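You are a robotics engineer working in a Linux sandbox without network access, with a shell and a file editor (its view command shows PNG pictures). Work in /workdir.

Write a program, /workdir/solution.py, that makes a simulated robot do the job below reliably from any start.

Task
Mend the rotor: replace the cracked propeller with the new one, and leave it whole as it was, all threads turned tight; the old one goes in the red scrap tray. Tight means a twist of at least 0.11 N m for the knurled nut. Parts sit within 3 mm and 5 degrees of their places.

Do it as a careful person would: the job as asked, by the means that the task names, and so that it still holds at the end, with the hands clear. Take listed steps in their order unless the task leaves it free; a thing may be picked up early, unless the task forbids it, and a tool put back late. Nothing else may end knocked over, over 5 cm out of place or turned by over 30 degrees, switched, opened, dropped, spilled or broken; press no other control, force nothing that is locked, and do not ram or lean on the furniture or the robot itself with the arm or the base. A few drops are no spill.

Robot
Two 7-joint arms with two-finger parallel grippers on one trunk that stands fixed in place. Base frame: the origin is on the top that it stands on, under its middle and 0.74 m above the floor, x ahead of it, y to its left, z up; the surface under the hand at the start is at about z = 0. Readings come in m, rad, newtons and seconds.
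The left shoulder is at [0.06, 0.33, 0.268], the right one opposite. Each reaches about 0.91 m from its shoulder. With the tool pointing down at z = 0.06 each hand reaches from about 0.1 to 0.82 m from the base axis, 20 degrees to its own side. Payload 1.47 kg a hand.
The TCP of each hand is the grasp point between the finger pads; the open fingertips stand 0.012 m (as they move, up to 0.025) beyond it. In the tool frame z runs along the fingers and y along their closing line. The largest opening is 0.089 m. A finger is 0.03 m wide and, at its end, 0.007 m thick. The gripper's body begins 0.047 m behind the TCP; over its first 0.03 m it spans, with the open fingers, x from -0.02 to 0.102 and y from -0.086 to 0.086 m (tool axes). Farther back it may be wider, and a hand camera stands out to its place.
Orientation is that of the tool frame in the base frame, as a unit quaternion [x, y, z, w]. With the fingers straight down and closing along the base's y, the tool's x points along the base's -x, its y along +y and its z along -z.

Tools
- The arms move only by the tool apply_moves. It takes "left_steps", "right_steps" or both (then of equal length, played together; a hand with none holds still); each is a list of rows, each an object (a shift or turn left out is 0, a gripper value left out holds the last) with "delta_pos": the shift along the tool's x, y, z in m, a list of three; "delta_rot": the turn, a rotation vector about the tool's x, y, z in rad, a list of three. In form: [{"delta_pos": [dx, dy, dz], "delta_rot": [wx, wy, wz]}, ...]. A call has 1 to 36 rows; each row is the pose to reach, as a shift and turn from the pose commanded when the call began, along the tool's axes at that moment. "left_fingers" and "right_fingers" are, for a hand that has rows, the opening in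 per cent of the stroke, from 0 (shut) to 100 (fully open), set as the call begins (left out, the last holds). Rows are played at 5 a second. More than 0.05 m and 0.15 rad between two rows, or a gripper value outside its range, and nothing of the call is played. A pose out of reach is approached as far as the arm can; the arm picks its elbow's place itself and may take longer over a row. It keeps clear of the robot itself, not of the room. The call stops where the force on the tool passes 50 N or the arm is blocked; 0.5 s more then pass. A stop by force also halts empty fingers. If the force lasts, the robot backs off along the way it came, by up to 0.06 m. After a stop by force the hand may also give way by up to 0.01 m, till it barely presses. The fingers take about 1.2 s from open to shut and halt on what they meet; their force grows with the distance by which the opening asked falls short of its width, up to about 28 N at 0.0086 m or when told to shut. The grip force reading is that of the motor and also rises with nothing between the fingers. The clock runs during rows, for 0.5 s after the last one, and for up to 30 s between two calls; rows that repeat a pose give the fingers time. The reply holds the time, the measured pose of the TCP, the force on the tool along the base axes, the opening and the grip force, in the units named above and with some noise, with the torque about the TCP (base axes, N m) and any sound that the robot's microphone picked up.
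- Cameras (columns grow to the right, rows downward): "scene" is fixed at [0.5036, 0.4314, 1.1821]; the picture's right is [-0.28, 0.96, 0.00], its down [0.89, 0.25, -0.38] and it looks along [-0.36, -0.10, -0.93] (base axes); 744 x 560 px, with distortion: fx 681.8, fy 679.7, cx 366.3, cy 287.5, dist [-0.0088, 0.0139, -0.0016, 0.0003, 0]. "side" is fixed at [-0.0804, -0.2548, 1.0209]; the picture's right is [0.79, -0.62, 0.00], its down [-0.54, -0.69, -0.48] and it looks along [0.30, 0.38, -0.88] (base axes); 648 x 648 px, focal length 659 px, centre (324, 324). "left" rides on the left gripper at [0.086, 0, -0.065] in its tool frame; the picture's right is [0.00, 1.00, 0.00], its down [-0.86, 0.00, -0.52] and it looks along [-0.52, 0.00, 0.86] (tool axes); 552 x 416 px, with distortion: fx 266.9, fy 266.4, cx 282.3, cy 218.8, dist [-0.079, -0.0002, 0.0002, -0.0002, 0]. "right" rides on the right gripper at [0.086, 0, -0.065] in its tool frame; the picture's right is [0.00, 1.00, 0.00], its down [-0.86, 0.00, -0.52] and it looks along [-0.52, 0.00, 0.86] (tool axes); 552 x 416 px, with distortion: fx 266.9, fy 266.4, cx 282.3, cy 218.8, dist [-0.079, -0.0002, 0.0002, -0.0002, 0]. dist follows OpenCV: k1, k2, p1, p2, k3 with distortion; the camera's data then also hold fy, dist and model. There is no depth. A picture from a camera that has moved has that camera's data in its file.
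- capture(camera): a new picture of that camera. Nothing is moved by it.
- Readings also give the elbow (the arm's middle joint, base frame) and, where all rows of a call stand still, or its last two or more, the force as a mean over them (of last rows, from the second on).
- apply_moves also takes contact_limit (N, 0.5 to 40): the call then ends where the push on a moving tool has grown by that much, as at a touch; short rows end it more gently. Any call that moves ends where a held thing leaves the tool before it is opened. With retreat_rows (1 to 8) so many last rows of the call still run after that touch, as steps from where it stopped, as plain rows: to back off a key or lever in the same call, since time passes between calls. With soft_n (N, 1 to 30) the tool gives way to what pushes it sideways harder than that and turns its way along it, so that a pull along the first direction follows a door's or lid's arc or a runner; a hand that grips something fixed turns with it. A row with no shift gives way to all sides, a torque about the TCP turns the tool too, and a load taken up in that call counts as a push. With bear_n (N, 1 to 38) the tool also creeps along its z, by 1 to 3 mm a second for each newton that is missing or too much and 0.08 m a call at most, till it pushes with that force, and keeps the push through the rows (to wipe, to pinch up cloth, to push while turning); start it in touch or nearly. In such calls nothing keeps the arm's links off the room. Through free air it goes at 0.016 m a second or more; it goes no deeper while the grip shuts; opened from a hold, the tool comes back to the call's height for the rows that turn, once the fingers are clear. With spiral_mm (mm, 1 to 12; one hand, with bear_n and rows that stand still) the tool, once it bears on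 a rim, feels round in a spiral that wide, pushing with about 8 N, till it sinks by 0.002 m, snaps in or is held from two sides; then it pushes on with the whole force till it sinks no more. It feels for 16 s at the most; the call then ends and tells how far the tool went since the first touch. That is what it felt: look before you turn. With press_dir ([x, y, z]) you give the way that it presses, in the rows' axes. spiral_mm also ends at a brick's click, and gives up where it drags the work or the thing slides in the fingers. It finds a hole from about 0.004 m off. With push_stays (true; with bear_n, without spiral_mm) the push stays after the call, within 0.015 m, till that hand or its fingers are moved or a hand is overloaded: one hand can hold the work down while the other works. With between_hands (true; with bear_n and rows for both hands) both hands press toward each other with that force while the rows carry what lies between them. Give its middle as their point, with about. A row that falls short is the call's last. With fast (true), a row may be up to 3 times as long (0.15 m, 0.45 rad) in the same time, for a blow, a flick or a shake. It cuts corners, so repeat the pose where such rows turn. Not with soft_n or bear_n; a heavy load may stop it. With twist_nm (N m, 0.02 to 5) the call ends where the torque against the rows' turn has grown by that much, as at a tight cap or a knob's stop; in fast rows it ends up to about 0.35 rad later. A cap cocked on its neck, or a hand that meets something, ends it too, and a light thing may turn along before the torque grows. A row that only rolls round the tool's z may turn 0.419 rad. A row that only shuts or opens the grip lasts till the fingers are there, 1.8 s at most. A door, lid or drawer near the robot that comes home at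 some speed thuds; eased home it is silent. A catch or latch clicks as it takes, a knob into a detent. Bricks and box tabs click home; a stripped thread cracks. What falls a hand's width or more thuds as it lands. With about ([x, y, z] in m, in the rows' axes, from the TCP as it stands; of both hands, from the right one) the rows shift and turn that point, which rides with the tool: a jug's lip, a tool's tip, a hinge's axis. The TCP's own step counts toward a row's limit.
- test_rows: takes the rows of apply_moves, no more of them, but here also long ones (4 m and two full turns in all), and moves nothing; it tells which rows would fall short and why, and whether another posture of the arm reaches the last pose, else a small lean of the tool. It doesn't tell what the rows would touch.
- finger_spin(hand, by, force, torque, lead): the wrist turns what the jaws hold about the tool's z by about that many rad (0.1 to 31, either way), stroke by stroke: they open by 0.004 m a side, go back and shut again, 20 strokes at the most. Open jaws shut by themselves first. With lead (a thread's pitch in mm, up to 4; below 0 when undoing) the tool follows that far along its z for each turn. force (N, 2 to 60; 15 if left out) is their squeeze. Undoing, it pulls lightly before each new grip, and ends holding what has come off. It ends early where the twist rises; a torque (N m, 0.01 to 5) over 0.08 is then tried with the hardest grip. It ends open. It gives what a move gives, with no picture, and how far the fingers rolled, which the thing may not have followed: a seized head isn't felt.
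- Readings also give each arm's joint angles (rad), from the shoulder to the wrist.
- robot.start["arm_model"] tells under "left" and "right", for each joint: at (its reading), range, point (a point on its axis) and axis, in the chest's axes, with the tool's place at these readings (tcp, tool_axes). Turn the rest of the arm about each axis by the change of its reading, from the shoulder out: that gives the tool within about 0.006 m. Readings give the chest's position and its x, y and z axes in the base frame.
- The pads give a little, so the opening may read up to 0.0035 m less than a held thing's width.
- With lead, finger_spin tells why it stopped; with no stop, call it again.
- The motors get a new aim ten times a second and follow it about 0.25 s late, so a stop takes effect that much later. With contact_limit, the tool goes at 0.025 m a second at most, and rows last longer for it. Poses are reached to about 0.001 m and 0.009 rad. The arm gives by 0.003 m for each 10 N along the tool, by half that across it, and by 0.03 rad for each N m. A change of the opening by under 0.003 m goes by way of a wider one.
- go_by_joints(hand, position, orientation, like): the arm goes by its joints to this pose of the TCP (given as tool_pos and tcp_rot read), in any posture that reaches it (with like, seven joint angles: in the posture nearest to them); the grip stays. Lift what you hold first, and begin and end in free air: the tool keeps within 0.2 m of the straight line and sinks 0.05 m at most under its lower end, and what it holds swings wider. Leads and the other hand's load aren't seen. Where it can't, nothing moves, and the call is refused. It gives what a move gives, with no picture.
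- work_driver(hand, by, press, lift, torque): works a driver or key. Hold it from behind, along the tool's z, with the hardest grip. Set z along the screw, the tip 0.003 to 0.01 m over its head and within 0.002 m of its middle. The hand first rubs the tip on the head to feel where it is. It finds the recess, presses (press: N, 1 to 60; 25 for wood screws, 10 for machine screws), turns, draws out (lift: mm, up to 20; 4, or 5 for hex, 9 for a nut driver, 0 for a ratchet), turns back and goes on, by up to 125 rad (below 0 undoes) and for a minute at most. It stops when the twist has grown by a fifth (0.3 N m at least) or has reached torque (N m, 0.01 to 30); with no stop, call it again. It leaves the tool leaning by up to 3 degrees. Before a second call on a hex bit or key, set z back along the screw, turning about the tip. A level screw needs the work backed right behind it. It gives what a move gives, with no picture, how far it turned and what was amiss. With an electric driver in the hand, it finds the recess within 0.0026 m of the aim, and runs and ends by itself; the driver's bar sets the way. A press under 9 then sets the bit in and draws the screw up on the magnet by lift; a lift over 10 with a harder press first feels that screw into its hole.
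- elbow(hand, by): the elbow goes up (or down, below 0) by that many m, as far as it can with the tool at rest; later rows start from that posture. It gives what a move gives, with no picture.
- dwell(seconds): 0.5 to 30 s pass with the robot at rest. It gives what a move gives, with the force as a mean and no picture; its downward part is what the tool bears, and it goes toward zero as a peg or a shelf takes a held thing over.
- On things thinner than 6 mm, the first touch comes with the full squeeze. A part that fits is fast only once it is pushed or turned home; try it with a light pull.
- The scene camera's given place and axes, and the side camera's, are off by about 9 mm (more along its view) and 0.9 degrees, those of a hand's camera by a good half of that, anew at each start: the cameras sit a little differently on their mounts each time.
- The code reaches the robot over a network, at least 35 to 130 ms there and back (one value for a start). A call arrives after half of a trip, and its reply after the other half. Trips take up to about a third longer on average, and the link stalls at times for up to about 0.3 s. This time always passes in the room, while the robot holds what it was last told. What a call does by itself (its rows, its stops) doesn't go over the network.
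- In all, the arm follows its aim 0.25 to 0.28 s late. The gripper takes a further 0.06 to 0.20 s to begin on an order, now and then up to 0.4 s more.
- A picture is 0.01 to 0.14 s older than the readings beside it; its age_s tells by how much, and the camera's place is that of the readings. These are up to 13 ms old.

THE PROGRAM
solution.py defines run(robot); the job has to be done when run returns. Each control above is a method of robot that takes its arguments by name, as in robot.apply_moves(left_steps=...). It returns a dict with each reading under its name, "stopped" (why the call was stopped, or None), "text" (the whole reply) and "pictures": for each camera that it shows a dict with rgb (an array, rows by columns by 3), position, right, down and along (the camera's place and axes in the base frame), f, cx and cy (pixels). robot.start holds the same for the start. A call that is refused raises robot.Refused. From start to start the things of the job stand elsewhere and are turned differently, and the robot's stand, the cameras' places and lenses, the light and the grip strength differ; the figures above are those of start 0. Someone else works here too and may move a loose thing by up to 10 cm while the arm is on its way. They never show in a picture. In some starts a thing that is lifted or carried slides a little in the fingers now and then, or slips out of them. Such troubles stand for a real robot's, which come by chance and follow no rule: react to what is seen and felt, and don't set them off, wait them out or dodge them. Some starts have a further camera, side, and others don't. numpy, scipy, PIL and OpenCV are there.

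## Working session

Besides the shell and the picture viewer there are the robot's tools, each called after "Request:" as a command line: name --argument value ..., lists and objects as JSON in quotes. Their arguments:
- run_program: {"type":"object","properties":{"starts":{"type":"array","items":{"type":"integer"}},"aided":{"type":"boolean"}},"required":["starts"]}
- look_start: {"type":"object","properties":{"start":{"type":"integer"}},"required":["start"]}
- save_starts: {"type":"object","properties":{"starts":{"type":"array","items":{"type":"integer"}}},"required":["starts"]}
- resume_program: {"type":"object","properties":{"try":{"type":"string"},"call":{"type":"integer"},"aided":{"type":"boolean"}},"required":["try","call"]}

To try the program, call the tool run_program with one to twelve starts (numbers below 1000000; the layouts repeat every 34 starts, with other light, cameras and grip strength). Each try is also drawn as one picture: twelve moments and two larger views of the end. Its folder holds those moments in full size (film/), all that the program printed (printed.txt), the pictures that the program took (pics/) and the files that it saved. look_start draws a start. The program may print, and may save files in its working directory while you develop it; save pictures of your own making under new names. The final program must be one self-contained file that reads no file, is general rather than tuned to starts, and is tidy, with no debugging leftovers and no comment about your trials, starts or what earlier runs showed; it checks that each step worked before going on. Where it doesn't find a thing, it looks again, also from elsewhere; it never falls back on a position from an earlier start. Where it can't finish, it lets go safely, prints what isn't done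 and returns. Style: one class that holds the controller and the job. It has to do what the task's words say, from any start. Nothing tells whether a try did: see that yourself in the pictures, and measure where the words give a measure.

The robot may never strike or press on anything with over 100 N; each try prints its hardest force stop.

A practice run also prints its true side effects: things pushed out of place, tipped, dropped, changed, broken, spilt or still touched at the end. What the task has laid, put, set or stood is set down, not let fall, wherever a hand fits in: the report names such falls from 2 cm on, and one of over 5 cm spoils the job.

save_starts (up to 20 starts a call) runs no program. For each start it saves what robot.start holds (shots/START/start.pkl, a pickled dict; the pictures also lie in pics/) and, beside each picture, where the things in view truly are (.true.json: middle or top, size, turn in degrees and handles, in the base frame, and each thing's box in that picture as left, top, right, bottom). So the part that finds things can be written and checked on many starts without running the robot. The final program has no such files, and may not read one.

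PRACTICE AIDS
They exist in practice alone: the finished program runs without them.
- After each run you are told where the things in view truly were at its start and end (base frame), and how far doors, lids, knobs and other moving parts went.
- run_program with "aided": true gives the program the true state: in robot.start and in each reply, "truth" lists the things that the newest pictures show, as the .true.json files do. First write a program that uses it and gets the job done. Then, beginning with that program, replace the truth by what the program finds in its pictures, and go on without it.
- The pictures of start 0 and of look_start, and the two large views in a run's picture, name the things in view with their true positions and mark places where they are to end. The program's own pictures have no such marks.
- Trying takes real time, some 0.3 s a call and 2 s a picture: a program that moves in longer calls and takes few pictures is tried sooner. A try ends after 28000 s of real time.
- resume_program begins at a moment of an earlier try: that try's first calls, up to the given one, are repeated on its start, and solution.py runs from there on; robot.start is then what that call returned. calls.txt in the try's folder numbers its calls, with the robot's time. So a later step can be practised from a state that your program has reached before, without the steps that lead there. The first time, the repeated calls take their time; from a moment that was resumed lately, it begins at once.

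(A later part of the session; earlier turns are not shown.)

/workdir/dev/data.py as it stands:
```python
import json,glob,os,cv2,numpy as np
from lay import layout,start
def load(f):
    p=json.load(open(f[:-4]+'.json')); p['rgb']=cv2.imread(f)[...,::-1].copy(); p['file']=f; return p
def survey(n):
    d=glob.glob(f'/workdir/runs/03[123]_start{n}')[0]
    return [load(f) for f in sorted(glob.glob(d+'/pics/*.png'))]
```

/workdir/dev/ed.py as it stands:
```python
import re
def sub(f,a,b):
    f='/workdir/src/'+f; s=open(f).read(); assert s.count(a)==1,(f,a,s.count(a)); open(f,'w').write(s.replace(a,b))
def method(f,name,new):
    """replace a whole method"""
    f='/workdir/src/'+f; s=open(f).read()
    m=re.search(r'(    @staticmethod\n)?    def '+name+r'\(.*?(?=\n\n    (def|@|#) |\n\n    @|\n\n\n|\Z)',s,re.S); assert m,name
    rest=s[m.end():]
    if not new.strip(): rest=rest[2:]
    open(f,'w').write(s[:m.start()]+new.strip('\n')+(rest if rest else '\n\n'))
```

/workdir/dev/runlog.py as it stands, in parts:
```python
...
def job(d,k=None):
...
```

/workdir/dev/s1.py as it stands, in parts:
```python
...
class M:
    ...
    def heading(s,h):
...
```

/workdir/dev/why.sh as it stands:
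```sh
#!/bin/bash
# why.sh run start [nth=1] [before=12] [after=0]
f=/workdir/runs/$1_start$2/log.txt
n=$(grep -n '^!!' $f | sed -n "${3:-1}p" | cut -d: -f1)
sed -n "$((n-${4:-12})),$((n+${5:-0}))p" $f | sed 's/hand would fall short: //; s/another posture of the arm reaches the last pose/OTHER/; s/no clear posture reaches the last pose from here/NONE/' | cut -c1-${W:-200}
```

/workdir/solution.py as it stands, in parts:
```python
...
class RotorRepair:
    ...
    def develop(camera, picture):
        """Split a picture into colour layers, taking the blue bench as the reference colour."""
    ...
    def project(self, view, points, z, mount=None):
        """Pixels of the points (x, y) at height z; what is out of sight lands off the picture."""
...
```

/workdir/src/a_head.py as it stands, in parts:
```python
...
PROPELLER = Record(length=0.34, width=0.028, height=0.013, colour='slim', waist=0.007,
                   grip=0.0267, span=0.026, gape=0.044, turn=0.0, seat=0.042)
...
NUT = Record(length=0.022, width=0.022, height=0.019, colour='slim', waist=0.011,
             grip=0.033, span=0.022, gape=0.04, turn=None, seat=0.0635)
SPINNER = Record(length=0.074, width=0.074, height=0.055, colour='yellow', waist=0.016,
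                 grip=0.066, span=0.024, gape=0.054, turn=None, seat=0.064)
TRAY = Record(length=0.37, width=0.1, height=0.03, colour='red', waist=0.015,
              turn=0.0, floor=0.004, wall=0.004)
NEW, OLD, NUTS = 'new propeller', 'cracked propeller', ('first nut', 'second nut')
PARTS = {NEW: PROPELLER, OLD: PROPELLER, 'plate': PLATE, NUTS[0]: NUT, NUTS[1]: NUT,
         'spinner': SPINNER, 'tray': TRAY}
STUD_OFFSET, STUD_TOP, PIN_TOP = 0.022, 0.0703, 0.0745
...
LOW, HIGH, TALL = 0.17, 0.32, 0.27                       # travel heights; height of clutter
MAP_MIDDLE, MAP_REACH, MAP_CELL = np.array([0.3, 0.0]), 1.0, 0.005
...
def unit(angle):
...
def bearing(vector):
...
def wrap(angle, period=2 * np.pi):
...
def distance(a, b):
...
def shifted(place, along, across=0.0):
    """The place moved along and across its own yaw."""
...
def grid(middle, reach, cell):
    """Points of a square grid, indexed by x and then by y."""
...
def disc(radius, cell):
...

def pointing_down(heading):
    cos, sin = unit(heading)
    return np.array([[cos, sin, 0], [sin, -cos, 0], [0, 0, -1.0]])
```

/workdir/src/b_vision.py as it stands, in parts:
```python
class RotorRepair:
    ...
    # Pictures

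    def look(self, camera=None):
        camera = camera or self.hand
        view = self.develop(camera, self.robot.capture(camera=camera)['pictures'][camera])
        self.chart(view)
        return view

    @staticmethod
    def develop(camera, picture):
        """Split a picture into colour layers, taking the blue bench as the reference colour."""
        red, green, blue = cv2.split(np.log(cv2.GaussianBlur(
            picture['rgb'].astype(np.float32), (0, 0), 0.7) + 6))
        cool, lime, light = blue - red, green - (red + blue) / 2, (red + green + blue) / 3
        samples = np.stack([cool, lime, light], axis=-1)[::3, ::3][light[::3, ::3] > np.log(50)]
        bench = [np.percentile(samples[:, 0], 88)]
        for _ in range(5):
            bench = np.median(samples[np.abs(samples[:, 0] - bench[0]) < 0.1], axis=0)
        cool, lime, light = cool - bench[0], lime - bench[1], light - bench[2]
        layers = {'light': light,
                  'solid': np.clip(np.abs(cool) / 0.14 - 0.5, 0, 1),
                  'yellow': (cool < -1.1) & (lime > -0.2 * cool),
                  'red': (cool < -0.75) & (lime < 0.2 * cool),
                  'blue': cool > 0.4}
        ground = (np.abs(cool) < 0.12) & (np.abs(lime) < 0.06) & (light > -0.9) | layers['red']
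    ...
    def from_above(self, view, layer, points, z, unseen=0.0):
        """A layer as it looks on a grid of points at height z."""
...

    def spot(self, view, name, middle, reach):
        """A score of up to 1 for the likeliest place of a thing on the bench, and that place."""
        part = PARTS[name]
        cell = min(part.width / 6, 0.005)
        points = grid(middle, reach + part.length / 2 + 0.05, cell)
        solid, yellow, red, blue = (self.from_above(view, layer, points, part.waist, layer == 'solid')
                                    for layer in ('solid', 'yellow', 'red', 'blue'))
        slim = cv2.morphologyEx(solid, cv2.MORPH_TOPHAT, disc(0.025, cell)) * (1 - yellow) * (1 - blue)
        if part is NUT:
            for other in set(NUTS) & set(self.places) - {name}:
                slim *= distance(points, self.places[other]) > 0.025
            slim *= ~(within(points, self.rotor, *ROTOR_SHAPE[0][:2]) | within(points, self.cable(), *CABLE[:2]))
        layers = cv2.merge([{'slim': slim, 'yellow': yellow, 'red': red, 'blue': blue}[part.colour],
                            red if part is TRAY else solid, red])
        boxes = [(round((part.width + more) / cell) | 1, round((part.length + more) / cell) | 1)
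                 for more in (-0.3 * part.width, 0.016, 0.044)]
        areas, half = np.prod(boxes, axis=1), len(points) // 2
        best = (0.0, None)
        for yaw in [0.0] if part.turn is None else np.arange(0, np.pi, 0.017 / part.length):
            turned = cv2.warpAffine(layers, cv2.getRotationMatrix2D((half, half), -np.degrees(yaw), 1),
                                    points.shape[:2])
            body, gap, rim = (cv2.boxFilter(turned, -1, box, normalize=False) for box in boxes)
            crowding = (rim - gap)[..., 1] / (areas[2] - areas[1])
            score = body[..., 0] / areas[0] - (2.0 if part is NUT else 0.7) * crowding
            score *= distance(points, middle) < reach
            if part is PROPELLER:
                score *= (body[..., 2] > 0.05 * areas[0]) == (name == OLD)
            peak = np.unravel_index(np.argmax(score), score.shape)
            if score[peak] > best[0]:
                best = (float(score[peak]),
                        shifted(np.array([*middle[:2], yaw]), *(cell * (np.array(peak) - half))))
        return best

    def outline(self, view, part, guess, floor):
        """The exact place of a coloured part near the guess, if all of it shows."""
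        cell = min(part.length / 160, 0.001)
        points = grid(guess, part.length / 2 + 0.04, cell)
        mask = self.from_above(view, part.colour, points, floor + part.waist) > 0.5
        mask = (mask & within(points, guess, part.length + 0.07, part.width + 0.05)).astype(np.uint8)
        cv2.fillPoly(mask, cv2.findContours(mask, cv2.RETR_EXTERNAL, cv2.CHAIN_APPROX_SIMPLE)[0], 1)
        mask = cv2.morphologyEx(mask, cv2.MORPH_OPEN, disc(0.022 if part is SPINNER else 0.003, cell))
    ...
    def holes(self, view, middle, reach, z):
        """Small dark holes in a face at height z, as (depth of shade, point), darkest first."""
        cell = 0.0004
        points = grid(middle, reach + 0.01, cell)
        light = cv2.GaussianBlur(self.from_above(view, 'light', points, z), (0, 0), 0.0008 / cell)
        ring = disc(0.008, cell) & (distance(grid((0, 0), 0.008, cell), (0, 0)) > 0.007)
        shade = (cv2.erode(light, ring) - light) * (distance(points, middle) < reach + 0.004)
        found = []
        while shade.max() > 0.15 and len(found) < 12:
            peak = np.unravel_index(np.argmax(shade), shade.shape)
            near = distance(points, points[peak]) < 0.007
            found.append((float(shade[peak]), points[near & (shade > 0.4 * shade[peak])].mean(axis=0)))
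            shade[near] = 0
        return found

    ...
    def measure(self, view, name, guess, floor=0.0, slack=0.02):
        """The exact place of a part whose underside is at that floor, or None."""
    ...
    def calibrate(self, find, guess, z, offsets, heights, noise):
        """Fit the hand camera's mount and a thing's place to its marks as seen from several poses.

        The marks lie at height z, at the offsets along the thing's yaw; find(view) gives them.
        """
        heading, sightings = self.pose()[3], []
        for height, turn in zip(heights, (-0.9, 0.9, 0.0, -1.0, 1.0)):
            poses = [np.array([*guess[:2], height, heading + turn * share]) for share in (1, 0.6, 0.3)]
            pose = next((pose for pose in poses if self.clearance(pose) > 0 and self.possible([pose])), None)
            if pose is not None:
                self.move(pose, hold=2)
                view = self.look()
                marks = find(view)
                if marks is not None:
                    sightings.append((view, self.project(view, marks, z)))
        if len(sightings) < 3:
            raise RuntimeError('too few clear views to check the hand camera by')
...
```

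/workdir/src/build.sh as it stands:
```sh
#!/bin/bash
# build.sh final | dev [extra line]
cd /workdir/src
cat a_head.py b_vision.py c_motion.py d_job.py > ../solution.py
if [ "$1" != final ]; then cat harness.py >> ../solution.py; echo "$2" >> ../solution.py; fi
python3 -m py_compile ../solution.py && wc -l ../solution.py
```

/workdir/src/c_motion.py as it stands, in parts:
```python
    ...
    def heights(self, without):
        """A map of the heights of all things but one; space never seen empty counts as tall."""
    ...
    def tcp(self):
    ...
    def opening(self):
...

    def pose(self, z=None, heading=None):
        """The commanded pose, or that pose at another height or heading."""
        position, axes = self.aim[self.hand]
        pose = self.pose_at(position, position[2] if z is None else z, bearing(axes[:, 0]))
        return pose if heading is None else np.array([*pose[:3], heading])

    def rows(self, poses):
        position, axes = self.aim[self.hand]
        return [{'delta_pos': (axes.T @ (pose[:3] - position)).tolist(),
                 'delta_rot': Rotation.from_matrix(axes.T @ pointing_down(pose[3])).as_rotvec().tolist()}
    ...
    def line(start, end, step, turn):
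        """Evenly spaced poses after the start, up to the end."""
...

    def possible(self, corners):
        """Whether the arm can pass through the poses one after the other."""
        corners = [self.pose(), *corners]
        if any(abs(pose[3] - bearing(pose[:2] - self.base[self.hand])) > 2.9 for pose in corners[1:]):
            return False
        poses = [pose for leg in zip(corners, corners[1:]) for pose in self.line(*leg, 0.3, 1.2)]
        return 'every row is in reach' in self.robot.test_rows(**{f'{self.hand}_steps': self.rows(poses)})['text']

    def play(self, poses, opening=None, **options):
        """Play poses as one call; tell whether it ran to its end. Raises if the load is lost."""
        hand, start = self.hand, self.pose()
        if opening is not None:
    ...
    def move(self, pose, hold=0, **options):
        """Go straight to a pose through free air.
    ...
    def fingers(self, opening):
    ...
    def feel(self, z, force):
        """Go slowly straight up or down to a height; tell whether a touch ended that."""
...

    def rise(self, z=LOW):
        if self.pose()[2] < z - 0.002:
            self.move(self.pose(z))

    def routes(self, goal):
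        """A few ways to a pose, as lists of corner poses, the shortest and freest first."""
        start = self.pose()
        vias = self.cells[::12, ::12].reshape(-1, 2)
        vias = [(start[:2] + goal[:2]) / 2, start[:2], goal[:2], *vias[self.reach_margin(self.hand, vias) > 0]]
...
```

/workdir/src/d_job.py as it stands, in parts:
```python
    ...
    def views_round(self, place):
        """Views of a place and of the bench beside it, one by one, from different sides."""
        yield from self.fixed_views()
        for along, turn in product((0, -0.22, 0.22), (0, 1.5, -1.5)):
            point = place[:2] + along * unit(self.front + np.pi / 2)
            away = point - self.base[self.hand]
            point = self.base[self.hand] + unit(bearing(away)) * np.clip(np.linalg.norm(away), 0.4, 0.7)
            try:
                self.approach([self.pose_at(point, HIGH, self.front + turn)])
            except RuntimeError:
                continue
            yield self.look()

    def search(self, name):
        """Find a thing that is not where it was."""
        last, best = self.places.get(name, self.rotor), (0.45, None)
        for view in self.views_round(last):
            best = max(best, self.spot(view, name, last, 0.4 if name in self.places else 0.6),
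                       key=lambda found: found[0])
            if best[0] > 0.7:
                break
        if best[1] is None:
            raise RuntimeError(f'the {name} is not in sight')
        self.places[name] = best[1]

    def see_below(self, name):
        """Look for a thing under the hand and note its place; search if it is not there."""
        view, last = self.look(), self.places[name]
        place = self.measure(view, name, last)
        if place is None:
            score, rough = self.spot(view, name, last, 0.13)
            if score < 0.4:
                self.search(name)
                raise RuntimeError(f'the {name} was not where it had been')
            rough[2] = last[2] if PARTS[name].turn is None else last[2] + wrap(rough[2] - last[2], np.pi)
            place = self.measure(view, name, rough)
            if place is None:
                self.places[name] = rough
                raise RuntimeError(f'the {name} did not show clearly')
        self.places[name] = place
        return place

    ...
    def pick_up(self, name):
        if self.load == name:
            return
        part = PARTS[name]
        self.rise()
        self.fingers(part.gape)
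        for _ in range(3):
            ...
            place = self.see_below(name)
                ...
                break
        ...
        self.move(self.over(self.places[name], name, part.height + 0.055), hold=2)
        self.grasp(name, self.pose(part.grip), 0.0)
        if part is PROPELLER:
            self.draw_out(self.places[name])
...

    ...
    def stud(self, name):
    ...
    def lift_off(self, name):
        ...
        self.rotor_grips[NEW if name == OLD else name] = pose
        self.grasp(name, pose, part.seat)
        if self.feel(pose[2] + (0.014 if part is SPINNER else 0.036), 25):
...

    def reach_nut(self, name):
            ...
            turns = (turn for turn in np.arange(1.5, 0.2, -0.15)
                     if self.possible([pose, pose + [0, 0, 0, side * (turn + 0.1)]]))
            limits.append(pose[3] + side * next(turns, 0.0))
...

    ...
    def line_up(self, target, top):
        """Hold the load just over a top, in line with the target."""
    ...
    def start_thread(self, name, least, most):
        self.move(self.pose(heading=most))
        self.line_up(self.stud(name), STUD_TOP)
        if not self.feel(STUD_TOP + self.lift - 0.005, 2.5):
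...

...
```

```bash
cd /workdir; python3 - <<'E'
import sys; sys.path.insert(0,'dev')
from ed import *
method('b_vision.py','spot','''
    def spot(self, view, name, middle, reach):
        """A score of up to 1 for the likeliest place of a thing on the bench, and that place."""
        part = PARTS[name]
        if part is NUT:
            return self.spot_nut(view, name, middle, reach)
        cell = min(part.width / 6, 0.005)
        points = grid(middle, reach + part.length / 2 + 0.03, cell)
        solid, yellow, red, blue = (self.from_above(view, layer, points, part.waist, layer == 'solid')
                                    for layer in ('solid', 'yellow', 'red', 'blue'))
        slim = cv2.morphologyEx(solid, cv2.MORPH_TOPHAT, disc(0.025, cell)) * (1 - yellow) * (1 - blue)
        layers = cv2.merge([{'slim': slim, 'yellow': yellow, 'red': red, 'blue': blue}[part.colour],
                            red if part is TRAY else solid, red])
        boxes = [(round((part.width + more) / cell) | 1, round((part.length + more) / cell) | 1)
                 for more in (-0.3 * part.width, 0.016, 0.044)]
        areas, half = np.prod(boxes, axis=1), len(points) // 2
        best = (0.0, None)
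        for yaw in [0.0] if part.turn is None else np.arange(0, np.pi, 0.017 / part.length):
            turned = cv2.warpAffine(layers, cv2.getRotationMatrix2D((half, half), -np.degrees(yaw), 1),
                                    points.shape[:2])
            body, gap, rim = (cv2.boxFilter(turned, -1, box, normalize=False) for box in boxes)
            score = body[..., 0] / areas[0] - 0.7 * (rim - gap)[..., 1] / (areas[2] - areas[1])
            score *= distance(points, middle) < reach
            if part is PROPELLER:
                score *= (body[..., 2] > 0.05 * areas[0]) == (name == OLD)
            peak = np.unravel_index(np.argmax(score), score.shape)
            if score[peak] > best[0]:
                best = (float(score[peak]),
                        shifted(np.array([*middle[:2], yaw]), *(cell * (np.array(peak) - half))))
        return best

    def spot_nut(self, view, name, middle, reach):
        """A nut is a lone blob where nothing else is known to be; a hole in it makes that sure."""
        cell = 0.002
        points = grid(middle, reach + 0.03, cell)
        solid = self.from_above(view, 'solid', points, NUT.waist, 1.0)
        score = cv2.blur(solid, (7, 7)) - 2 * cv2.filter2D(solid, -1, ring(0.028, cell) / ring(0.028, cell).sum())
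        known = cv2.dilate(self.heights(name), disc(0.01, MAP_CELL))
        for z in (0.005, 0.05):
            crossing = points + (view.position[:2] - points) * (z - NUT.waist) / (view.position[2] - NUT.waist)
            score *= on_map(known, crossing) < z
        found = [(0.0, None)]
        while score.max() > 0.2 and len(found) < 5 and view.camera in self.base:
            place = np.array([*points[np.unravel_index(np.argmax(score), score.shape)], middle[2]])
            holed = self.measure(view, name, place, slack=0.005) is not None
            found.append((0.6 * float(score.max()) + 0.4 * holed, place))
            score[distance(points, place) < 0.02] = 0
        return max(found, key=lambda entry: entry[0])
''')
sub('a_head.py','''def pointing_down(''','''def ring(radius, cell):
    return disc(radius, cell) & (distance(grid((0, 0), radius, cell), (0, 0)) > 0.87 * radius)


def on_map(layer, points):
    """The values of a map of the bench at points."""
    cells = np.clip(np.rint((points - MAP_MIDDLE + MAP_REACH) / MAP_CELL).astype(int), 0, len(layer) - 1)
    return layer[cells[..., 0], cells[..., 1]]


def pointing_down(''')
sub('b_vision.py','''        ring = disc(0.008, cell) & (distance(grid((0, 0), 0.008, cell), (0, 0)) > 0.007)
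        shade = (cv2.erode(light, ring) - light)''','''        shade = (cv2.erode(light, ring(0.008, cell)) - light)''')
method('c_motion.py','room','''
    @staticmethod
    def room(taken, poses, discs):
        """The least distance from discs (x, y, radius in the hand's axes) to the taken cells."""
        free = cv2.distanceTransform((~taken).astype(np.uint8), cv2.DIST_L2, 5) * MAP_CELL
        ahead, aside = unit(poses[..., 3]), unit(poses[..., 3] + np.pi / 2)
        return np.min([on_map(free, poses[..., :2] + x * ahead + y * aside) - radius
                       for x, y, radius in discs], axis=0)
''')
method('c_motion.py','pose','''
    def pose(self, z=None, heading=None):
        """The commanded pose, or that pose at another height or heading."""
        position, axes = self.aim[self.hand]
        roll = self.state[f'{self.hand}_joint angles'][6] * (1 if self.hand == 'left' else -1)
        rough = bearing(position[:2] - self.base[self.hand]) + roll
        return np.array([*position[:2], position[2] if z is None else z,
                         rough + wrap(bearing(axes[:, 0]) - rough) if heading is None else heading])
''')
method('c_motion.py','possible','''
    def possible(self, corners):
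        """Whether the arm can pass through the poses one after the other."""
        start = self.pose()
        if abs(corners[-1][3] - bearing(corners[-1][:2] - self.base[self.hand])) > max(2.9, 0):
            return False
        poses = [pose for leg in zip([start, *corners], corners) for pose in self.line(*leg, 0.3, 1.2)]
        rows = [{**row, 'delta_rot': [0, 0, float(start[3] - pose[3])]}
                for row, pose in zip(self.rows(poses), poses)]
        return 'every row is in reach' in self.robot.test_rows(**{f'{self.hand}_steps': rows})['text']
'''.replace('max(2.9, 0)','2.9'))
method('c_motion.py','rise','''
    def rise(self, z=LOW):
        """Go straight up; where the other arm stands in the way, turn to the front first."""
        if self.pose()[2] < z - 0.002:
            if self.rotor is not None and distance(self.pose(), self.rotor) < 0.05 and not self.possible([self.pose(z)]):
                self.move(self.pose(heading=self.front))
            self.move(self.pose(z))
''')
sub('d_job.py','''                     if self.possible([pose, pose + [0, 0, 0, side * (turn + 0.1)]]))''','''                     if self.possible([pose, *(pose + [0, 0, up, side * (turn + 0.1)] for up in (0, 0.012))]))''')
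sub('d_job.py','''        self.move(self.pose(heading=most))
        self.line_up(self.stud(name), STUD_TOP)''','''        self.move(self.pose(STUD_TOP + 0.012 + self.lift), contact_limit=4)
        self.roll(self.pose(heading=most))
        self.line_up(self.stud(name), STUD_TOP)''')
sub('d_job.py','''        self.grasp(name, self.pose(part.grip), 0.0)
''','''        self.descend(part.grip)
        if part is not SPINNER and self.measure(self.look(), name, self.places[name], slack=0.006) is None:
            raise RuntimeError(f'the {name} is not between the fingers')
        self.grasp(name, 0.0)
''')
method('d_job.py','grasp','''
    def descend(self, z):
        """Go straight down to a height, the last bit slowly and no farther than a touch."""
        self.move(self.pose(z + 0.004), contact_limit=5)
        self.feel(z, 4)

    def grasp(self, name, floor):
        """Shut the fingers on a part that stands at that floor."""
        part = PARTS[name]
        self.fingers(0)
        if abs(self.opening() - part.span + 0.001) > 0.004:
            self.fingers(part.gape)
            raise RuntimeError(f'the fingers did not shut on the {name}')
        self.load, self.lift = name, self.tcp()[2] - floor
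''')
sub('d_job.py','''        self.grasp(name, pose, part.seat)''','''        self.descend(pose[2])
        self.grasp(name, part.seat)''')
sub('d_job.py','''        except RuntimeError:
            self.rise(self.pose()[2] + 0.02)
            raise
        if not self.feel''','''        except RuntimeError:
            self.rise()
            raise
        if not self.feel''')
sub('d_job.py','''            score, rough = self.spot(view, name, last, 0.13)
            if score < 0.4:''','''            score, rough = self.spot(view, name, last, 0.13)
            if score < 0.6:''')
sub('d_job.py','''        last, best = self.places.get(name, self.rotor), (0.45, None)''','''        last, best = self.places.get(name, self.rotor), (0.4, None)''')
E
src/build.sh dev; python3 dev/t4.py
```

```text
1204 ../solution.py
true [0.26 0.44 0.53 0.9  0.92] 59
[(0.7, 0, '351_left.png', [0.388, -0.134]), (0.69, 0, '364_left.png', [0.388, -0.134]), (0.6, 27, '275_right.png', [0.39, 0.045]), (0.6, 5, '308_left.png', [0.435, -0.057]), (0.59, 29, '076_right.png', [0.108, 0.476]), (0.58, 5, '289_left.png', [0.431, -0.059]), (0.58, 0, '407_right.png', [0.392, 0.004]), (0.57, 0, '458_right.png', [0.392, 0.002]), (0.56, 5, '296_left.png', [0.393, -0.103]), (0.55, 2, '009_right.png', [0.161, -0.281]), (0.42, 5, '352_left.png', [0.267, -0.063]), (0.42, 0, '076_right.png', [0.364, 0.058]), (0.41, 33, '304_left.png', [0.294, -0.162]), (0.41, 0, '089_right.png', [0.056, 0.214])]
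```

```bash
cd /workdir; cat > /tmp/v.py <<'E'
import os,sys; sys.path.insert(0,'/workdir/dev'); os.chdir('/tmp')
from runlog import *
import solution as S, cv2
out=[]
for s,f,p in ((0,'351_left',(0.388,-0.134)),(27,'275_right',(0.39,0.045)),(5,'308_left',(0.435,-0.057)),(0,'407_right',(0.392,0.004))):
    d=f'/workdir/runs/036_start{s}'; j=job(d,9); pic=load(f'{d}/pics/{f}.png'); v=j.develop(f.split('_')[1],pic)
    px=j.project(v,np.array([p]),0.011)[0]; im=pic['rgb'][...,::-1].copy(); cv2.circle(im,tuple(int(x) for x in px),16,(0,0,255),1); out.append(im)
cv2.imwrite('/tmp/a.png',np.vstack([np.hstack(out[:2]),np.hstack(out[2:])]))
E
python3 /tmp/v.py
```

```text
(no output)
```

View /tmp/a.png

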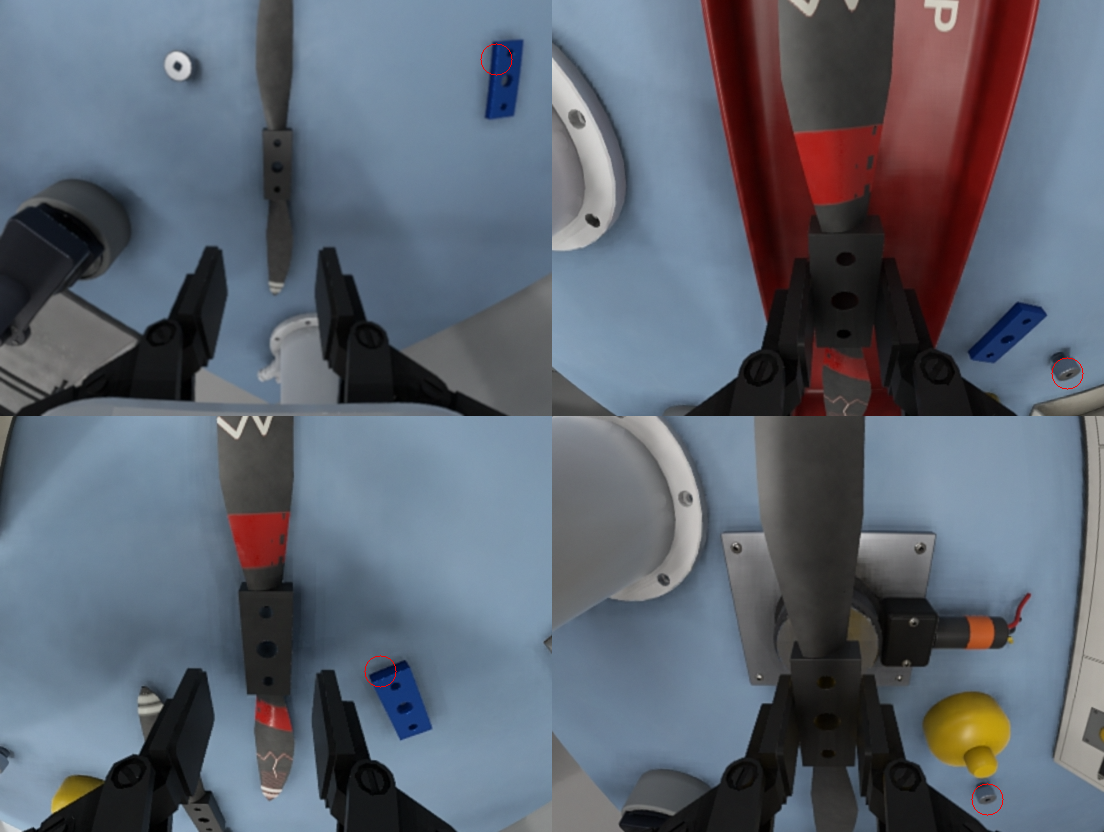

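```bash
cd /workdir; python3 - <<'E'
import sys; sys.path.insert(0,'dev')
from ed import *
sub('b_vision.py','''        solid = self.from_above(view, 'solid', points, NUT.waist, 1.0)
        score = cv2.blur(solid, (7, 7)) - 2 * cv2.filter2D(solid, -1, ring(0.028, cell) / ring(0.028, cell).sum())
''','''        solid, yellow, blue = (self.from_above(view, layer, points, NUT.waist, layer == 'solid')
                               for layer in ('solid', 'yellow', 'blue'))
        rim = ring(0.028, cell)
        score = cv2.blur(solid * (1 - yellow) * (1 - blue), (7, 7)) - 2 * cv2.filter2D(solid, -1, rim / rim.sum())
''')
E
src/build.sh dev "TRIES=4"
```

```text
1206 ../solution.py
```

Request:
run_program --starts '[2,3,4,6,10,15,16,19,23,26,29,33]' --aided true

```text
start 2: the program ran to its end; ended at 700 s after 377 calls; force stops 0; side effects: none; picture: runs/037_start2/film.png
truly, at the start (base frame, m): new propeller middle [0.307, -0.076, 0.007], turned -96.0 degrees; clamp plate middle [0.245, 0.3, 0.059], turned -90.0 degrees; spinner middle [0.245, 0.3, 0.091], turned -90.0 degrees; cracked propeller middle [0.245, 0.3, 0.049], turned -90.0 degrees; red scrap tray top [0.284, 0.694, 0.004], turned -76.0 degrees; rotor leaflet middle [0.528, 0.219, 0.133], turned -82.0 degrees; scrap tray middle [0.284, 0.694, 0.015], turned -76.0 degrees
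truly, at the end (base frame, m): new propeller middle [0.245, 0.3, 0.049], turned -89.0 degrees; clamp plate middle [0.421, -0.117, 0.004], turned 60.0 degrees; knurled nut middle [0.24, 0.061, 0.01], turned -67.0 degrees; knurled nut middle [0.402, -0.038, 0.01], turned -108.0 degrees; spinner middle [0.36, 0.16, 0.028], turned 75.0 degrees; cracked propeller middle [0.289, 0.696, 0.011], turned 104.0 degrees; red scrap tray top [0.284, 0.694, 0.004], turned -76.0 degrees; rotor leaflet middle [0.528, 0.219, 0.133], turned -82.0 degrees; notepad middle [0.64, -0.27, 0.004], turned -96.0 degrees; scrap tray middle [0.284, 0.694, 0.015], turned -76.0 degrees
Trying again: the fingers did not shut on the plate.
Trying again: the arm was stopped on its way.
Trying again: the arm was stopped on its way.
Trying again: the arm was stopped on its way.
Stopped: the arm was stopped on its way. Not done: fit the plate; screw on the first nut; screw on the second nut; tighten the first nut; tighten the second nut; fit the spinner.
calls 377 sim 700 real 652 cpu 45

start 3: the program ran to its end; ended at 1012 s after 534 calls; force stops 0; side effects: none; picture: runs/037_start3/film.png
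truly, at the start (base frame, m): new propeller middle [0.273, -0.001, 0.007], turned -111.0 degrees; spinner middle [0.245, 0.25, 0.091], turned -90.0 degrees; cracked propeller middle [0.245, 0.25, 0.049], turned -90.0 degrees; red scrap tray top [0.146, 0.59, 0.004], turned -88.0 degrees; rotor leaflet middle [0.568, 0.166, 0.133], turned -102.0 degrees; scrap tray middle [0.146, 0.59, 0.015], turned -88.0 degrees
truly, at the end (base frame, m): new propeller middle [0.245, 0.25, 0.049], turned -90.0 degrees; knurled nut middle [0.245, 0.228, 0.073], turned -22.0 degrees; spinner middle [0.245, 0.25, 0.091], turned -90.0 degrees; cracked propeller middle [0.15, 0.589, 0.011], turned -88.0 degrees; red scrap tray top [0.146, 0.59, 0.004], turned -88.0 degrees; rotor leaflet middle [0.568, 0.166, 0.133], turned -102.0 degrees; scrap tray middle [0.146, 0.59, 0.015], turned -88.0 degrees
The rotor is mended and the cracked propeller lies in the scrap tray.
calls 534 sim 1012 real 878 cpu 46

start 4: the program ran to its end; ended at 1100 s after 562 calls; force stops 0; side effects: none; picture: runs/037_start4/film.png
truly, at the start (base frame, m): new propeller middle [0.258, -0.077, 0.007], turned 128.0 degrees; spinner middle [0.245, 0.3, 0.091], turned -90.0 degrees; cracked propeller middle [0.245, 0.3, 0.049], turned -90.0 degrees; red scrap tray top [0.157, 0.689, 0.004], turned -99.0 degrees; rotor leaflet middle [0.502, 0.335, 0.133], turned -103.0 degrees
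truly, at the end (base frame, m): new propeller middle [0.245, 0.3, 0.049], turned -90.0 degrees; knurled nut middle [0.245, 0.278, 0.073], turned -24.0 degrees; spinner middle [0.245, 0.3, 0.091], turned -90.0 degrees; cracked propeller middle [0.161, 0.687, 0.011], turned 81.0 degrees; red scrap tray top [0.157, 0.689, 0.004], turned -99.0 degrees; rotor leaflet middle [0.502, 0.335, 0.133], turned -103.0 degrees; scrap tray middle [0.157, 0.689, 0.015], turned -99.0 degrees
The rotor is mended and the cracked propeller lies in the scrap tray.
calls 562 sim 1100 real 965 cpu 50

start 6: the program ran to its end; ended at 1076 s after 577 calls; force stops 0; side effects: none; picture: runs/037_start6/film.png
truly, at the start (base frame, m): new propeller middle [0.202, -0.089, 0.007], turned -111.0 degrees; spinner middle [0.245, 0.3, 0.091], turned -90.0 degrees; cracked propeller middle [0.245, 0.3, 0.049], turned -90.0 degrees; red scrap tray top [0.168, 0.695, 0.004], turned -92.0 degrees; rotor leaflet middle [0.487, 0.366, 0.133], turned -78.0 degrees; scrap tray middle [0.168, 0.695, 0.015], turned -92.0 degrees
truly, at the end (base frame, m): new propeller middle [0.245, 0.3, 0.049], turned -89.0 degrees; clamp plate middle [0.245, 0.3, 0.059], turned -90.0 degrees; knurled nut middle [0.245, 0.322, 0.073], turned -24.0 degrees; knurled nut middle [0.245, 0.278, 0.073], turned -26.0 degrees; spinner middle [0.245, 0.3, 0.091], turned -90.0 degrees; cracked propeller middle [0.171, 0.697, 0.011], turned -92.0 degrees; red scrap tray top [0.168, 0.695, 0.004], turned -92.0 degrees; rotor leaflet middle [0.487, 0.366, 0.133], turned -78.0 degrees; scrap tray middle [0.168, 0.695, 0.015], turned -92.0 degrees
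Trying again: the plate was not where it had been.
The rotor is mended and the cracked propeller lies in the scrap tray.
calls 577 sim 1076 real 913 cpu 50

start 10: the program ran to its end; ended at 1045 s after 534 calls; force stops 0; side effects: none; picture: runs/037_start10/film.png
truly, at the start (base frame, m): new propeller middle [0.197, 0.189, 0.007], turned -12.0 degrees; spinner middle [0.245, 0.3, 0.091], turned -90.0 degrees; cracked propeller middle [0.245, 0.3, 0.049], turned -90.0 degrees; red scrap tray top [0.315, 0.738, 0.004], turned -109.0 degrees; rotor leaflet middle [0.548, 0.239, 0.133], turned -100.0 degrees
truly, at the end (base frame, m): new propeller middle [0.245, 0.3, 0.049], turned 90.0 degrees; spinner middle [0.245, 0.3, 0.091], turned -91.0 degrees; cracked propeller middle [0.32, 0.737, 0.011], turned 70.0 degrees; red scrap tray top [0.315, 0.738, 0.004], turned -109.0 degrees; rotor leaflet middle [0.548, 0.239, 0.133], turned -100.0 degrees; scrap tray middle [0.315, 0.738, 0.015], turned -109.0 degrees
The rotor is mended and the cracked propeller lies in the scrap tray.
calls 534 sim 1045 real 886 cpu 46

start 15: the program ran to its end; ended at 1203 s after 654 calls; force stops 0; side effects: none; picture: runs/037_start15/film.png
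truly, at the start (base frame, m): new propeller middle [0.262, -0.096, 0.007], turned -173.0 degrees; spinner middle [0.195, 0.3, 0.091], turned -90.0 degrees; cracked propeller middle [0.195, 0.3, 0.049], turned -90.0 degrees; red scrap tray top [0.252, 0.675, 0.004], turned -84.0 degrees; scrap tray middle [0.252, 0.675, 0.015], turned -84.0 degrees; rotor leaflet middle [0.527, 0.294, 0.133], turned -102.0 degrees
truly, at the end (base frame, m): new propeller middle [0.195, 0.3, 0.049], turned -90.0 degrees; knurled nut middle [0.195, 0.278, 0.073], turned 39.0 degrees; spinner middle [0.195, 0.3, 0.091], turned -90.0 degrees; cracked propeller middle [0.256, 0.676, 0.011], turned 95.0 degrees; red scrap tray top [0.252, 0.675, 0.004], turned -84.0 degrees; rotor leaflet middle [0.527, 0.294, 0.133], turned -102.0 degrees; scrap tray middle [0.252, 0.675, 0.015], turned -84.0 degrees
The rotor is mended and the cracked propeller lies in the scrap tray.
calls 654 sim 1202 real 1027 cpu 52

start 16: the program ran to its end; ended at 1165 s after 598 calls; force stops 0; side effects: none; picture: runs/037_start16/film.png
truly, at the start (base frame, m): new propeller middle [0.284, -0.175, 0.007], turned 132.0 degrees; spinner middle [0.245, 0.3, 0.091], turned -90.0 degrees; cracked propeller middle [0.245, 0.3, 0.049], turned -90.0 degrees; red scrap tray top [0.173, 0.722, 0.004], turned -85.0 degrees; rotor leaflet middle [0.526, 0.28, 0.133], turned -89.0 degrees
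truly, at the end (base frame, m): new propeller middle [0.245, 0.3, 0.049], turned -90.0 degrees; spinner middle [0.245, 0.3, 0.091], turned -90.0 degrees; cracked propeller middle [0.179, 0.726, 0.011], turned 95.0 degrees; red scrap tray top [0.175, 0.722, 0.004], turned -85.0 degrees; rotor leaflet middle [0.526, 0.28, 0.133], turned -89.0 degrees; scrap tray middle [0.175, 0.722, 0.015], turned -85.0 degrees
Trying again: the cracked propeller did not come to rest at the right height.
Trying again: the cracked propeller did not come to rest at the right height.
Trying again: the cracked propeller slipped out of the fingers.
Trying again: the arm was stopped on its way.
The rotor is mended and the cracked propeller lies in the scrap tray.
calls 598 sim 1165 real 1026 cpu 55

start 19: the program ran to its end; ended at 628 s after 338 calls; force stops 0; side effects: none; picture: runs/037_start19/film.png
truly, at the start (base frame, m): new propeller middle [0.251, 0.155, 0.007], turned -32.0 degrees; clamp plate middle [0.245, 0.3, 0.059], turned -90.0 degrees; spinner middle [0.245, 0.3, 0.091], turned -90.0 degrees; cracked propeller middle [0.245, 0.3, 0.049], turned -90.0 degrees; red scrap tray top [0.261, 0.738, 0.004], turned -71.0 degrees; rotor leaflet middle [0.57, 0.397, 0.133], turned -87.0 degrees; scrap tray middle [0.261, 0.738, 0.015], turned -71.0 degrees
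truly, at the end (base frame, m): new propeller middle [0.245, 0.3, 0.049], turned 90.0 degrees; clamp plate middle [0.321, -0.055, 0.004], turned -138.0 degrees; knurled nut middle [0.461, 0.122, 0.01], turned 160.0 degrees; knurled nut middle [0.461, 0.041, 0.01], turned -110.0 degrees; spinner middle [0.38, 0.2, 0.028], turned -120.0 degrees; cracked propeller middle [0.265, 0.74, 0.011], turned 110.0 degrees; red scrap tray top [0.261, 0.738, 0.004], turned -71.0 degrees; notepad middle [0.64, -0.27, 0.004], turned -96.0 degrees; scrap tray middle [0.261, 0.738, 0.015], turned -71.0 degrees
Trying again: the plate has moved.
Trying again: the arm was stopped on its way.
Trying again: the arm was stopped on its way.
Stopped: the arm was stopped on its way. Not done: fit the plate; screw on the first nut; screw on the second nut; tighten the first nut; tighten the second nut; fit the spinner.
Traceback (most recent call last):
  File "solution.py", line 1202, in run
    else: RotorRepair(p).run()
          ~~~~~~~~~~~~~~~~~~^^
  File "solution.py", line 1113, in run
    self.let_go()
    ~~~~~~~~~~~^^
  File "solution.py", line 1101, in let_go
    self.rise(0.24)
    ~~~~~~~~~^^^^^^
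  File "solution.py", line 553, in rise
    self.move(self.pose(z))
    ~~~~~~~~~^^^^^^^^^^^^^^
  File "solution.py", line 527, in move
    raise RuntimeError('the arm was stopped on its way')
RuntimeError: the arm was stopped on its way

calls 338 sim 628 real 607 cpu 40

start 23: the program ran to its end; ended at 1149 s after 632 calls; force stops 0; side effects: none; picture: runs/037_start23/film.png
truly, at the start (base frame, m): new propeller middle [0.189, -0.141, 0.007], turned 95.0 degrees; clamp plate middle [0.195, 0.3, 0.059], turned -90.0 degrees; spinner middle [0.195, 0.3, 0.091], turned -90.0 degrees; cracked propeller middle [0.195, 0.3, 0.049], turned -90.0 degrees; red scrap tray top [0.234, 0.686, 0.004], turned -79.0 degrees; scrap tray middle [0.234, 0.686, 0.015], turned -79.0 degrees
truly, at the end (base frame, m): new propeller middle [0.195, 0.3, 0.049], turned 89.0 degrees; clamp plate middle [0.195, 0.3, 0.059], turned -91.0 degrees; knurled nut middle [0.195, 0.278, 0.073], turned 38.0 degrees; spinner middle [0.195, 0.3, 0.091], turned -90.0 degrees; cracked propeller middle [0.239, 0.686, 0.011], turned -79.0 degrees; red scrap tray top [0.234, 0.686, 0.004], turned -79.0 degrees; rotor leaflet middle [0.503, 0.41, 0.133], turned -80.0 degrees; scrap tray middle [0.234, 0.686, 0.015], turned -79.0 degrees
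The rotor is mended and the cracked propeller lies in the scrap tray.
calls 632 sim 1149 real 1000 cpu 53

start 26: the program ran to its end; ended at 53 s after 57 calls; force stops 0; side effects: none; picture: runs/037_start26/film.png
truly, at the start (base frame, m): new propeller middle [0.217, -0.156, 0.007], turned 2.0 degrees; spinner middle [0.245, 0.3, 0.091], turned -90.0 degrees; cracked propeller middle [0.245, 0.3, 0.049], turned -90.0 degrees; red scrap tray top [0.267, 0.721, 0.004], turned -85.0 degrees; rotor leaflet middle [0.58, 0.302, 0.133], turned -105.0 degrees
truly, at the end (base frame, m): new propeller middle [0.217, -0.156, 0.007], turned 2.0 degrees; spinner middle [0.245, 0.3, 0.091], turned -90.0 degrees; cracked propeller middle [0.245, 0.3, 0.049], turned -90.0 degrees; red scrap tray top [0.267, 0.721, 0.004], turned -85.0 degrees; rotor leaflet middle [0.58, 0.302, 0.133], turned -105.0 degrees
Trying again: the left arm cannot get to where it is needed.
Trying again: the left arm cannot get to where it is needed.
Trying again: the left arm cannot get to where it is needed.
Stopped: the left arm cannot get to where it is needed. Not done: find the rotor, the new propeller and the tray; measure the rotor; make room on the bench; take off the spinner; measure the studs; take off the first nut; take off the second nut; take off the plate; take off the cracked propeller; scrap the cracked propeller; fit the new propeller; fit the plate; screw on the first nut; screw on the second nut; tighten the first nut; tighten the second nut; fit the spinner.
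calls 57 sim 52 real 73 cpu 5

start 29: the program ran to its end; ended at 1037 s after 549 calls; force stops 0; side effects: none; picture: runs/037_start29/film.png
truly, at the start (base frame, m): new propeller middle [0.347, 0.176, 0.007], turned -86.0 degrees; spinner middle [0.245, 0.3, 0.091], turned -90.0 degrees; cracked propeller middle [0.245, 0.3, 0.049], turned -90.0 degrees; red scrap tray top [0.186, 0.706, 0.004], turned -86.0 degrees; rotor leaflet middle [0.546, 0.316, 0.133], turned -100.0 degrees
truly, at the end (base frame, m): new propeller middle [0.245, 0.3, 0.049], turned -90.0 degrees; knurled nut middle [0.245, 0.278, 0.073], turned -29.0 degrees; spinner middle [0.245, 0.3, 0.091], turned -95.0 degrees; cracked propeller middle [0.193, 0.703, 0.011], turned 94.0 degrees; red scrap tray top [0.186, 0.706, 0.004], turned -86.0 degrees; rotor leaflet middle [0.546, 0.316, 0.133], turned -100.0 degrees; scrap tray middle [0.186, 0.706, 0.015], turned -86.0 degrees
Trying again: the cracked propeller slipped out of the fingers.
The rotor is mended and the cracked propeller lies in the scrap tray.
calls 549 sim 1037 real 878 cpu 46

start 33: the program ran to its end; ended at 1094 s after 560 calls; force stops 0; side effects: none; picture: runs/037_start33/film.png
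truly, at the start (base frame, m): new propeller middle [0.294, 0.077, 0.007], turned -90.0 degrees; spinner middle [0.195, 0.25, 0.091], turned -90.0 degrees; cracked propeller middle [0.195, 0.25, 0.049], turned -90.0 degrees; red scrap tray top [0.235, 0.648, 0.004], turned -88.0 degrees; rotor leaflet middle [0.48, 0.385, 0.133], turned -106.0 degrees; scrap tray middle [0.235, 0.648, 0.015], turned -88.0 degrees
truly, at the end (base frame, m): new propeller middle [0.195, 0.25, 0.049], turned -89.0 degrees; spinner middle [0.195, 0.25, 0.091], turned -90.0 degrees; cracked propeller middle [0.24, 0.648, 0.011], turned -88.0 degrees; red scrap tray top [0.235, 0.648, 0.004], turned -88.0 degrees; rotor leaflet middle [0.48, 0.385, 0.133], turned -106.0 degrees
The rotor is mended and the cracked propeller lies in the scrap tray.
calls 560 sim 1094 real 922 cpu 46
```

```bash
cd /workdir; for s in 2 19; do echo == $s; W=230 dev/why.sh 037 $s 1 9 7; done; W=260 dev/why.sh 037 19 2 2 0;  W=260 dev/why.sh 037 2 2 6 0; echo == 26;  dev/why.sh 037 26 1 4; grep -m3 " L n=" runs/037_start26/log.txt | cut -c1-150
```

```text
== 2
>> lift_off plate
#213 t=398 R n=5 {'f': 89.89} [0.4033, -0.0385, 0.1701] psi 0.8 F [0.0, 0.0, 0.7] Mz -0.01 op 0.0794 
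#215 t=400 R n=3  [0.3217, -0.038, 0.1691] psi 0.8 F [0.4, 0.3, 0.4] Mz -0.01 op 0.0794 
#216 t=403 R n=11  [0.2451, 0.3011, 0.1706] psi 0.8 F [1.1, -0.5, 0.7] Mz -0.03 op 0.0794 
#217 t=407 R n=3 {'cl': 5} [0.2474, 0.3012, 0.0849] psi 0.8 F [-0.4, -0.9, -0.8] Mz -0.02 op 0.0794 
#218 t=408 R n=3 {'cl': 4} [0.2461, 0.3004, 0.0805] psi 0.8 F [0.1, 0.0, 0.6] Mz -0.02 op 0.0794 
>> grasp plate 0.0550
#219 t=411 R n=5 {'f': 0.0} [0.2463, 0.297, 0.0847] psi 0.6 F [-3.1, -17.4, 10.7] Mz 0.05 op 0.0559 
#220 t=413 R n=5 {'f': 89.89} [0.2463, 0.2969, 0.0846] psi 0.6 F [0.4, 0.2, -0.2] Mz 0.0 op 0.0796 
!! grasp: RuntimeError the fingers did not shut on the plate
>> take_off plate
>> lift_off plate
#222 t=415 R n=3  [0.2456, 0.2996, 0.1703] psi 0.6 F [-0.4, 0.7, -0.8] Mz -0.03 op 0.0796 
#223 t=416 R n=5 {'f': 89.89} [0.246, 0.2988, 0.1709] psi 0.6 F [-0.3, 0.3, -0.9] Mz 0.01 op 0.0796 
#225 t=418 R n=3  [0.2454, 0.2997, 0.1717] psi 0.6 F [0.0, -0.3, -0.5] Mz 0.04 op 0.0796 
#226 t=422 R n=3 {'cl': 5} [0.2455, 0.3018, 0.0828] psi 0.6 F [-0.3, -0.8, -0.4] Mz 0.04 op 0.0796 
#227 t=423 R n=3 {'cl': 4} [0.2447, 0.3015, 0.0788] psi 0.6 F [0.2, 0.1, 0.5] Mz -0.02 op 0.0796 
== 19
#324 t=609 R n=11  [0.3794, -0.0201, 0.1695] psi 134.7 F [0.1, 0.0, 0.4] Mz -0.03 op 0.0801 
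#325 capture right
   = measure right plate [ 0.3801 -0.0198 -2.3623] -> [ 0.3815 -0.021  -2.3634]
#326 t=615 R n=5 {'cl': 5} [0.3809, -0.0227, 0.0626] psi 134.7 F [-0.8, 0.4, 0.0] Mz 0.0 op 0.0801 
#327 capture right
   T clamp plate [0.321, -0.055, 0.004] -138.0 0;
   = measure right plate [ 0.3815 -0.021  -2.3634] -> None
   = spot right plate [ 0.3815 -0.021  -2.3634] 0.1300 -> [0.9632,[ 0.3197 -0.0557  0.7969]]
   = measure right plate [ 0.3197 -0.0557 -2.3447] -> [ 0.3201 -0.0565 -2.4127]
!! pick_up: RuntimeError the plate has moved
>> fit plate
>> use right
>> pick_up plate
#328 t=616 R n=3  [0.3819, -0.0216, 0.168] psi 134.7 F [-0.3, 0.2, -0.5] Mz -0.01 op 0.0801 
#329 t=618 R n=5 {'f': 89.89} [0.382, -0.0219, 0.1679] psi 134.7 F [-0.3, 0.3, 0.3] Mz -0.01 op 0.0801 
#331 t=621 R n=4  [0.336, -0.0434, 0.171] psi 133.2 F [0.1, 0.2, -1.1] Mz 0.01 op 0.0801 ['the right forearm leant on something, up to 83 N', 'row 3: the arm was blocked (forearm on something outside); c=m']
!! pick_up: RuntimeError the arm was stopped on its way
#329 t=618 R n=5 {'f': 89.89} [0.382, -0.0219, 0.1679] psi 134.7 F [-0.3, 0.3, 0.3] Mz -0.01 op 0.0801 
#331 t=621 R n=4  [0.336, -0.0434, 0.171] psi 133.2 F [0.1, 0.2, -1.1] Mz 0.01 op 0.0801 ['the right forearm leant on something, up to 83 N', 'row 3: the arm was blocked (forearm on something outside); c=m']
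!! pick_up: RuntimeError the arm was stopped on its way
>> fit plate
>> use right
>> pick_up plate
#364 t=682 R n=2  [0.245, 0.2994, 0.1709] psi 90.6 F [-0.7, -0.3, -0.1] Mz 0.02 op 0.0436 
#365 t=684 R n=5 {'f': 89.89} [0.2455, 0.2996, 0.1706] psi 90.6 F [0.0, 0.5, 0.5] Mz -0.01 op 0.0797 
#367 t=688 R n=11  [0.3525, -0.0199, 0.1705] psi 139.4 F [0.9, -0.7, -0.2] Mz -0.05 op 0.0797 ['the right forearm leant on something, up to 88 N', 'row 11: the arm was blocked (forearm on something outside); c=m']
!! pick_up: RuntimeError the arm was stopped on its way
== 26
   = spot_rotor right -> [0.8065,[ 0.25   0.29  -1.561]]
   = spot_rotor scene -> [0.8883,[ 0.25    0.305  -1.5562]]
   = spot_rotor side -> [0.8245,[0.24   0.295  1.5591]]
>> use right
!! use: RuntimeError the left arm cannot get to where it is needed
#1 t=1 L n=1  [0.314, 0.3397, 0.4201] psi 179.9 F [-0.2, -1.4, -0.5] Mz -0.01 op 0.0889 
```

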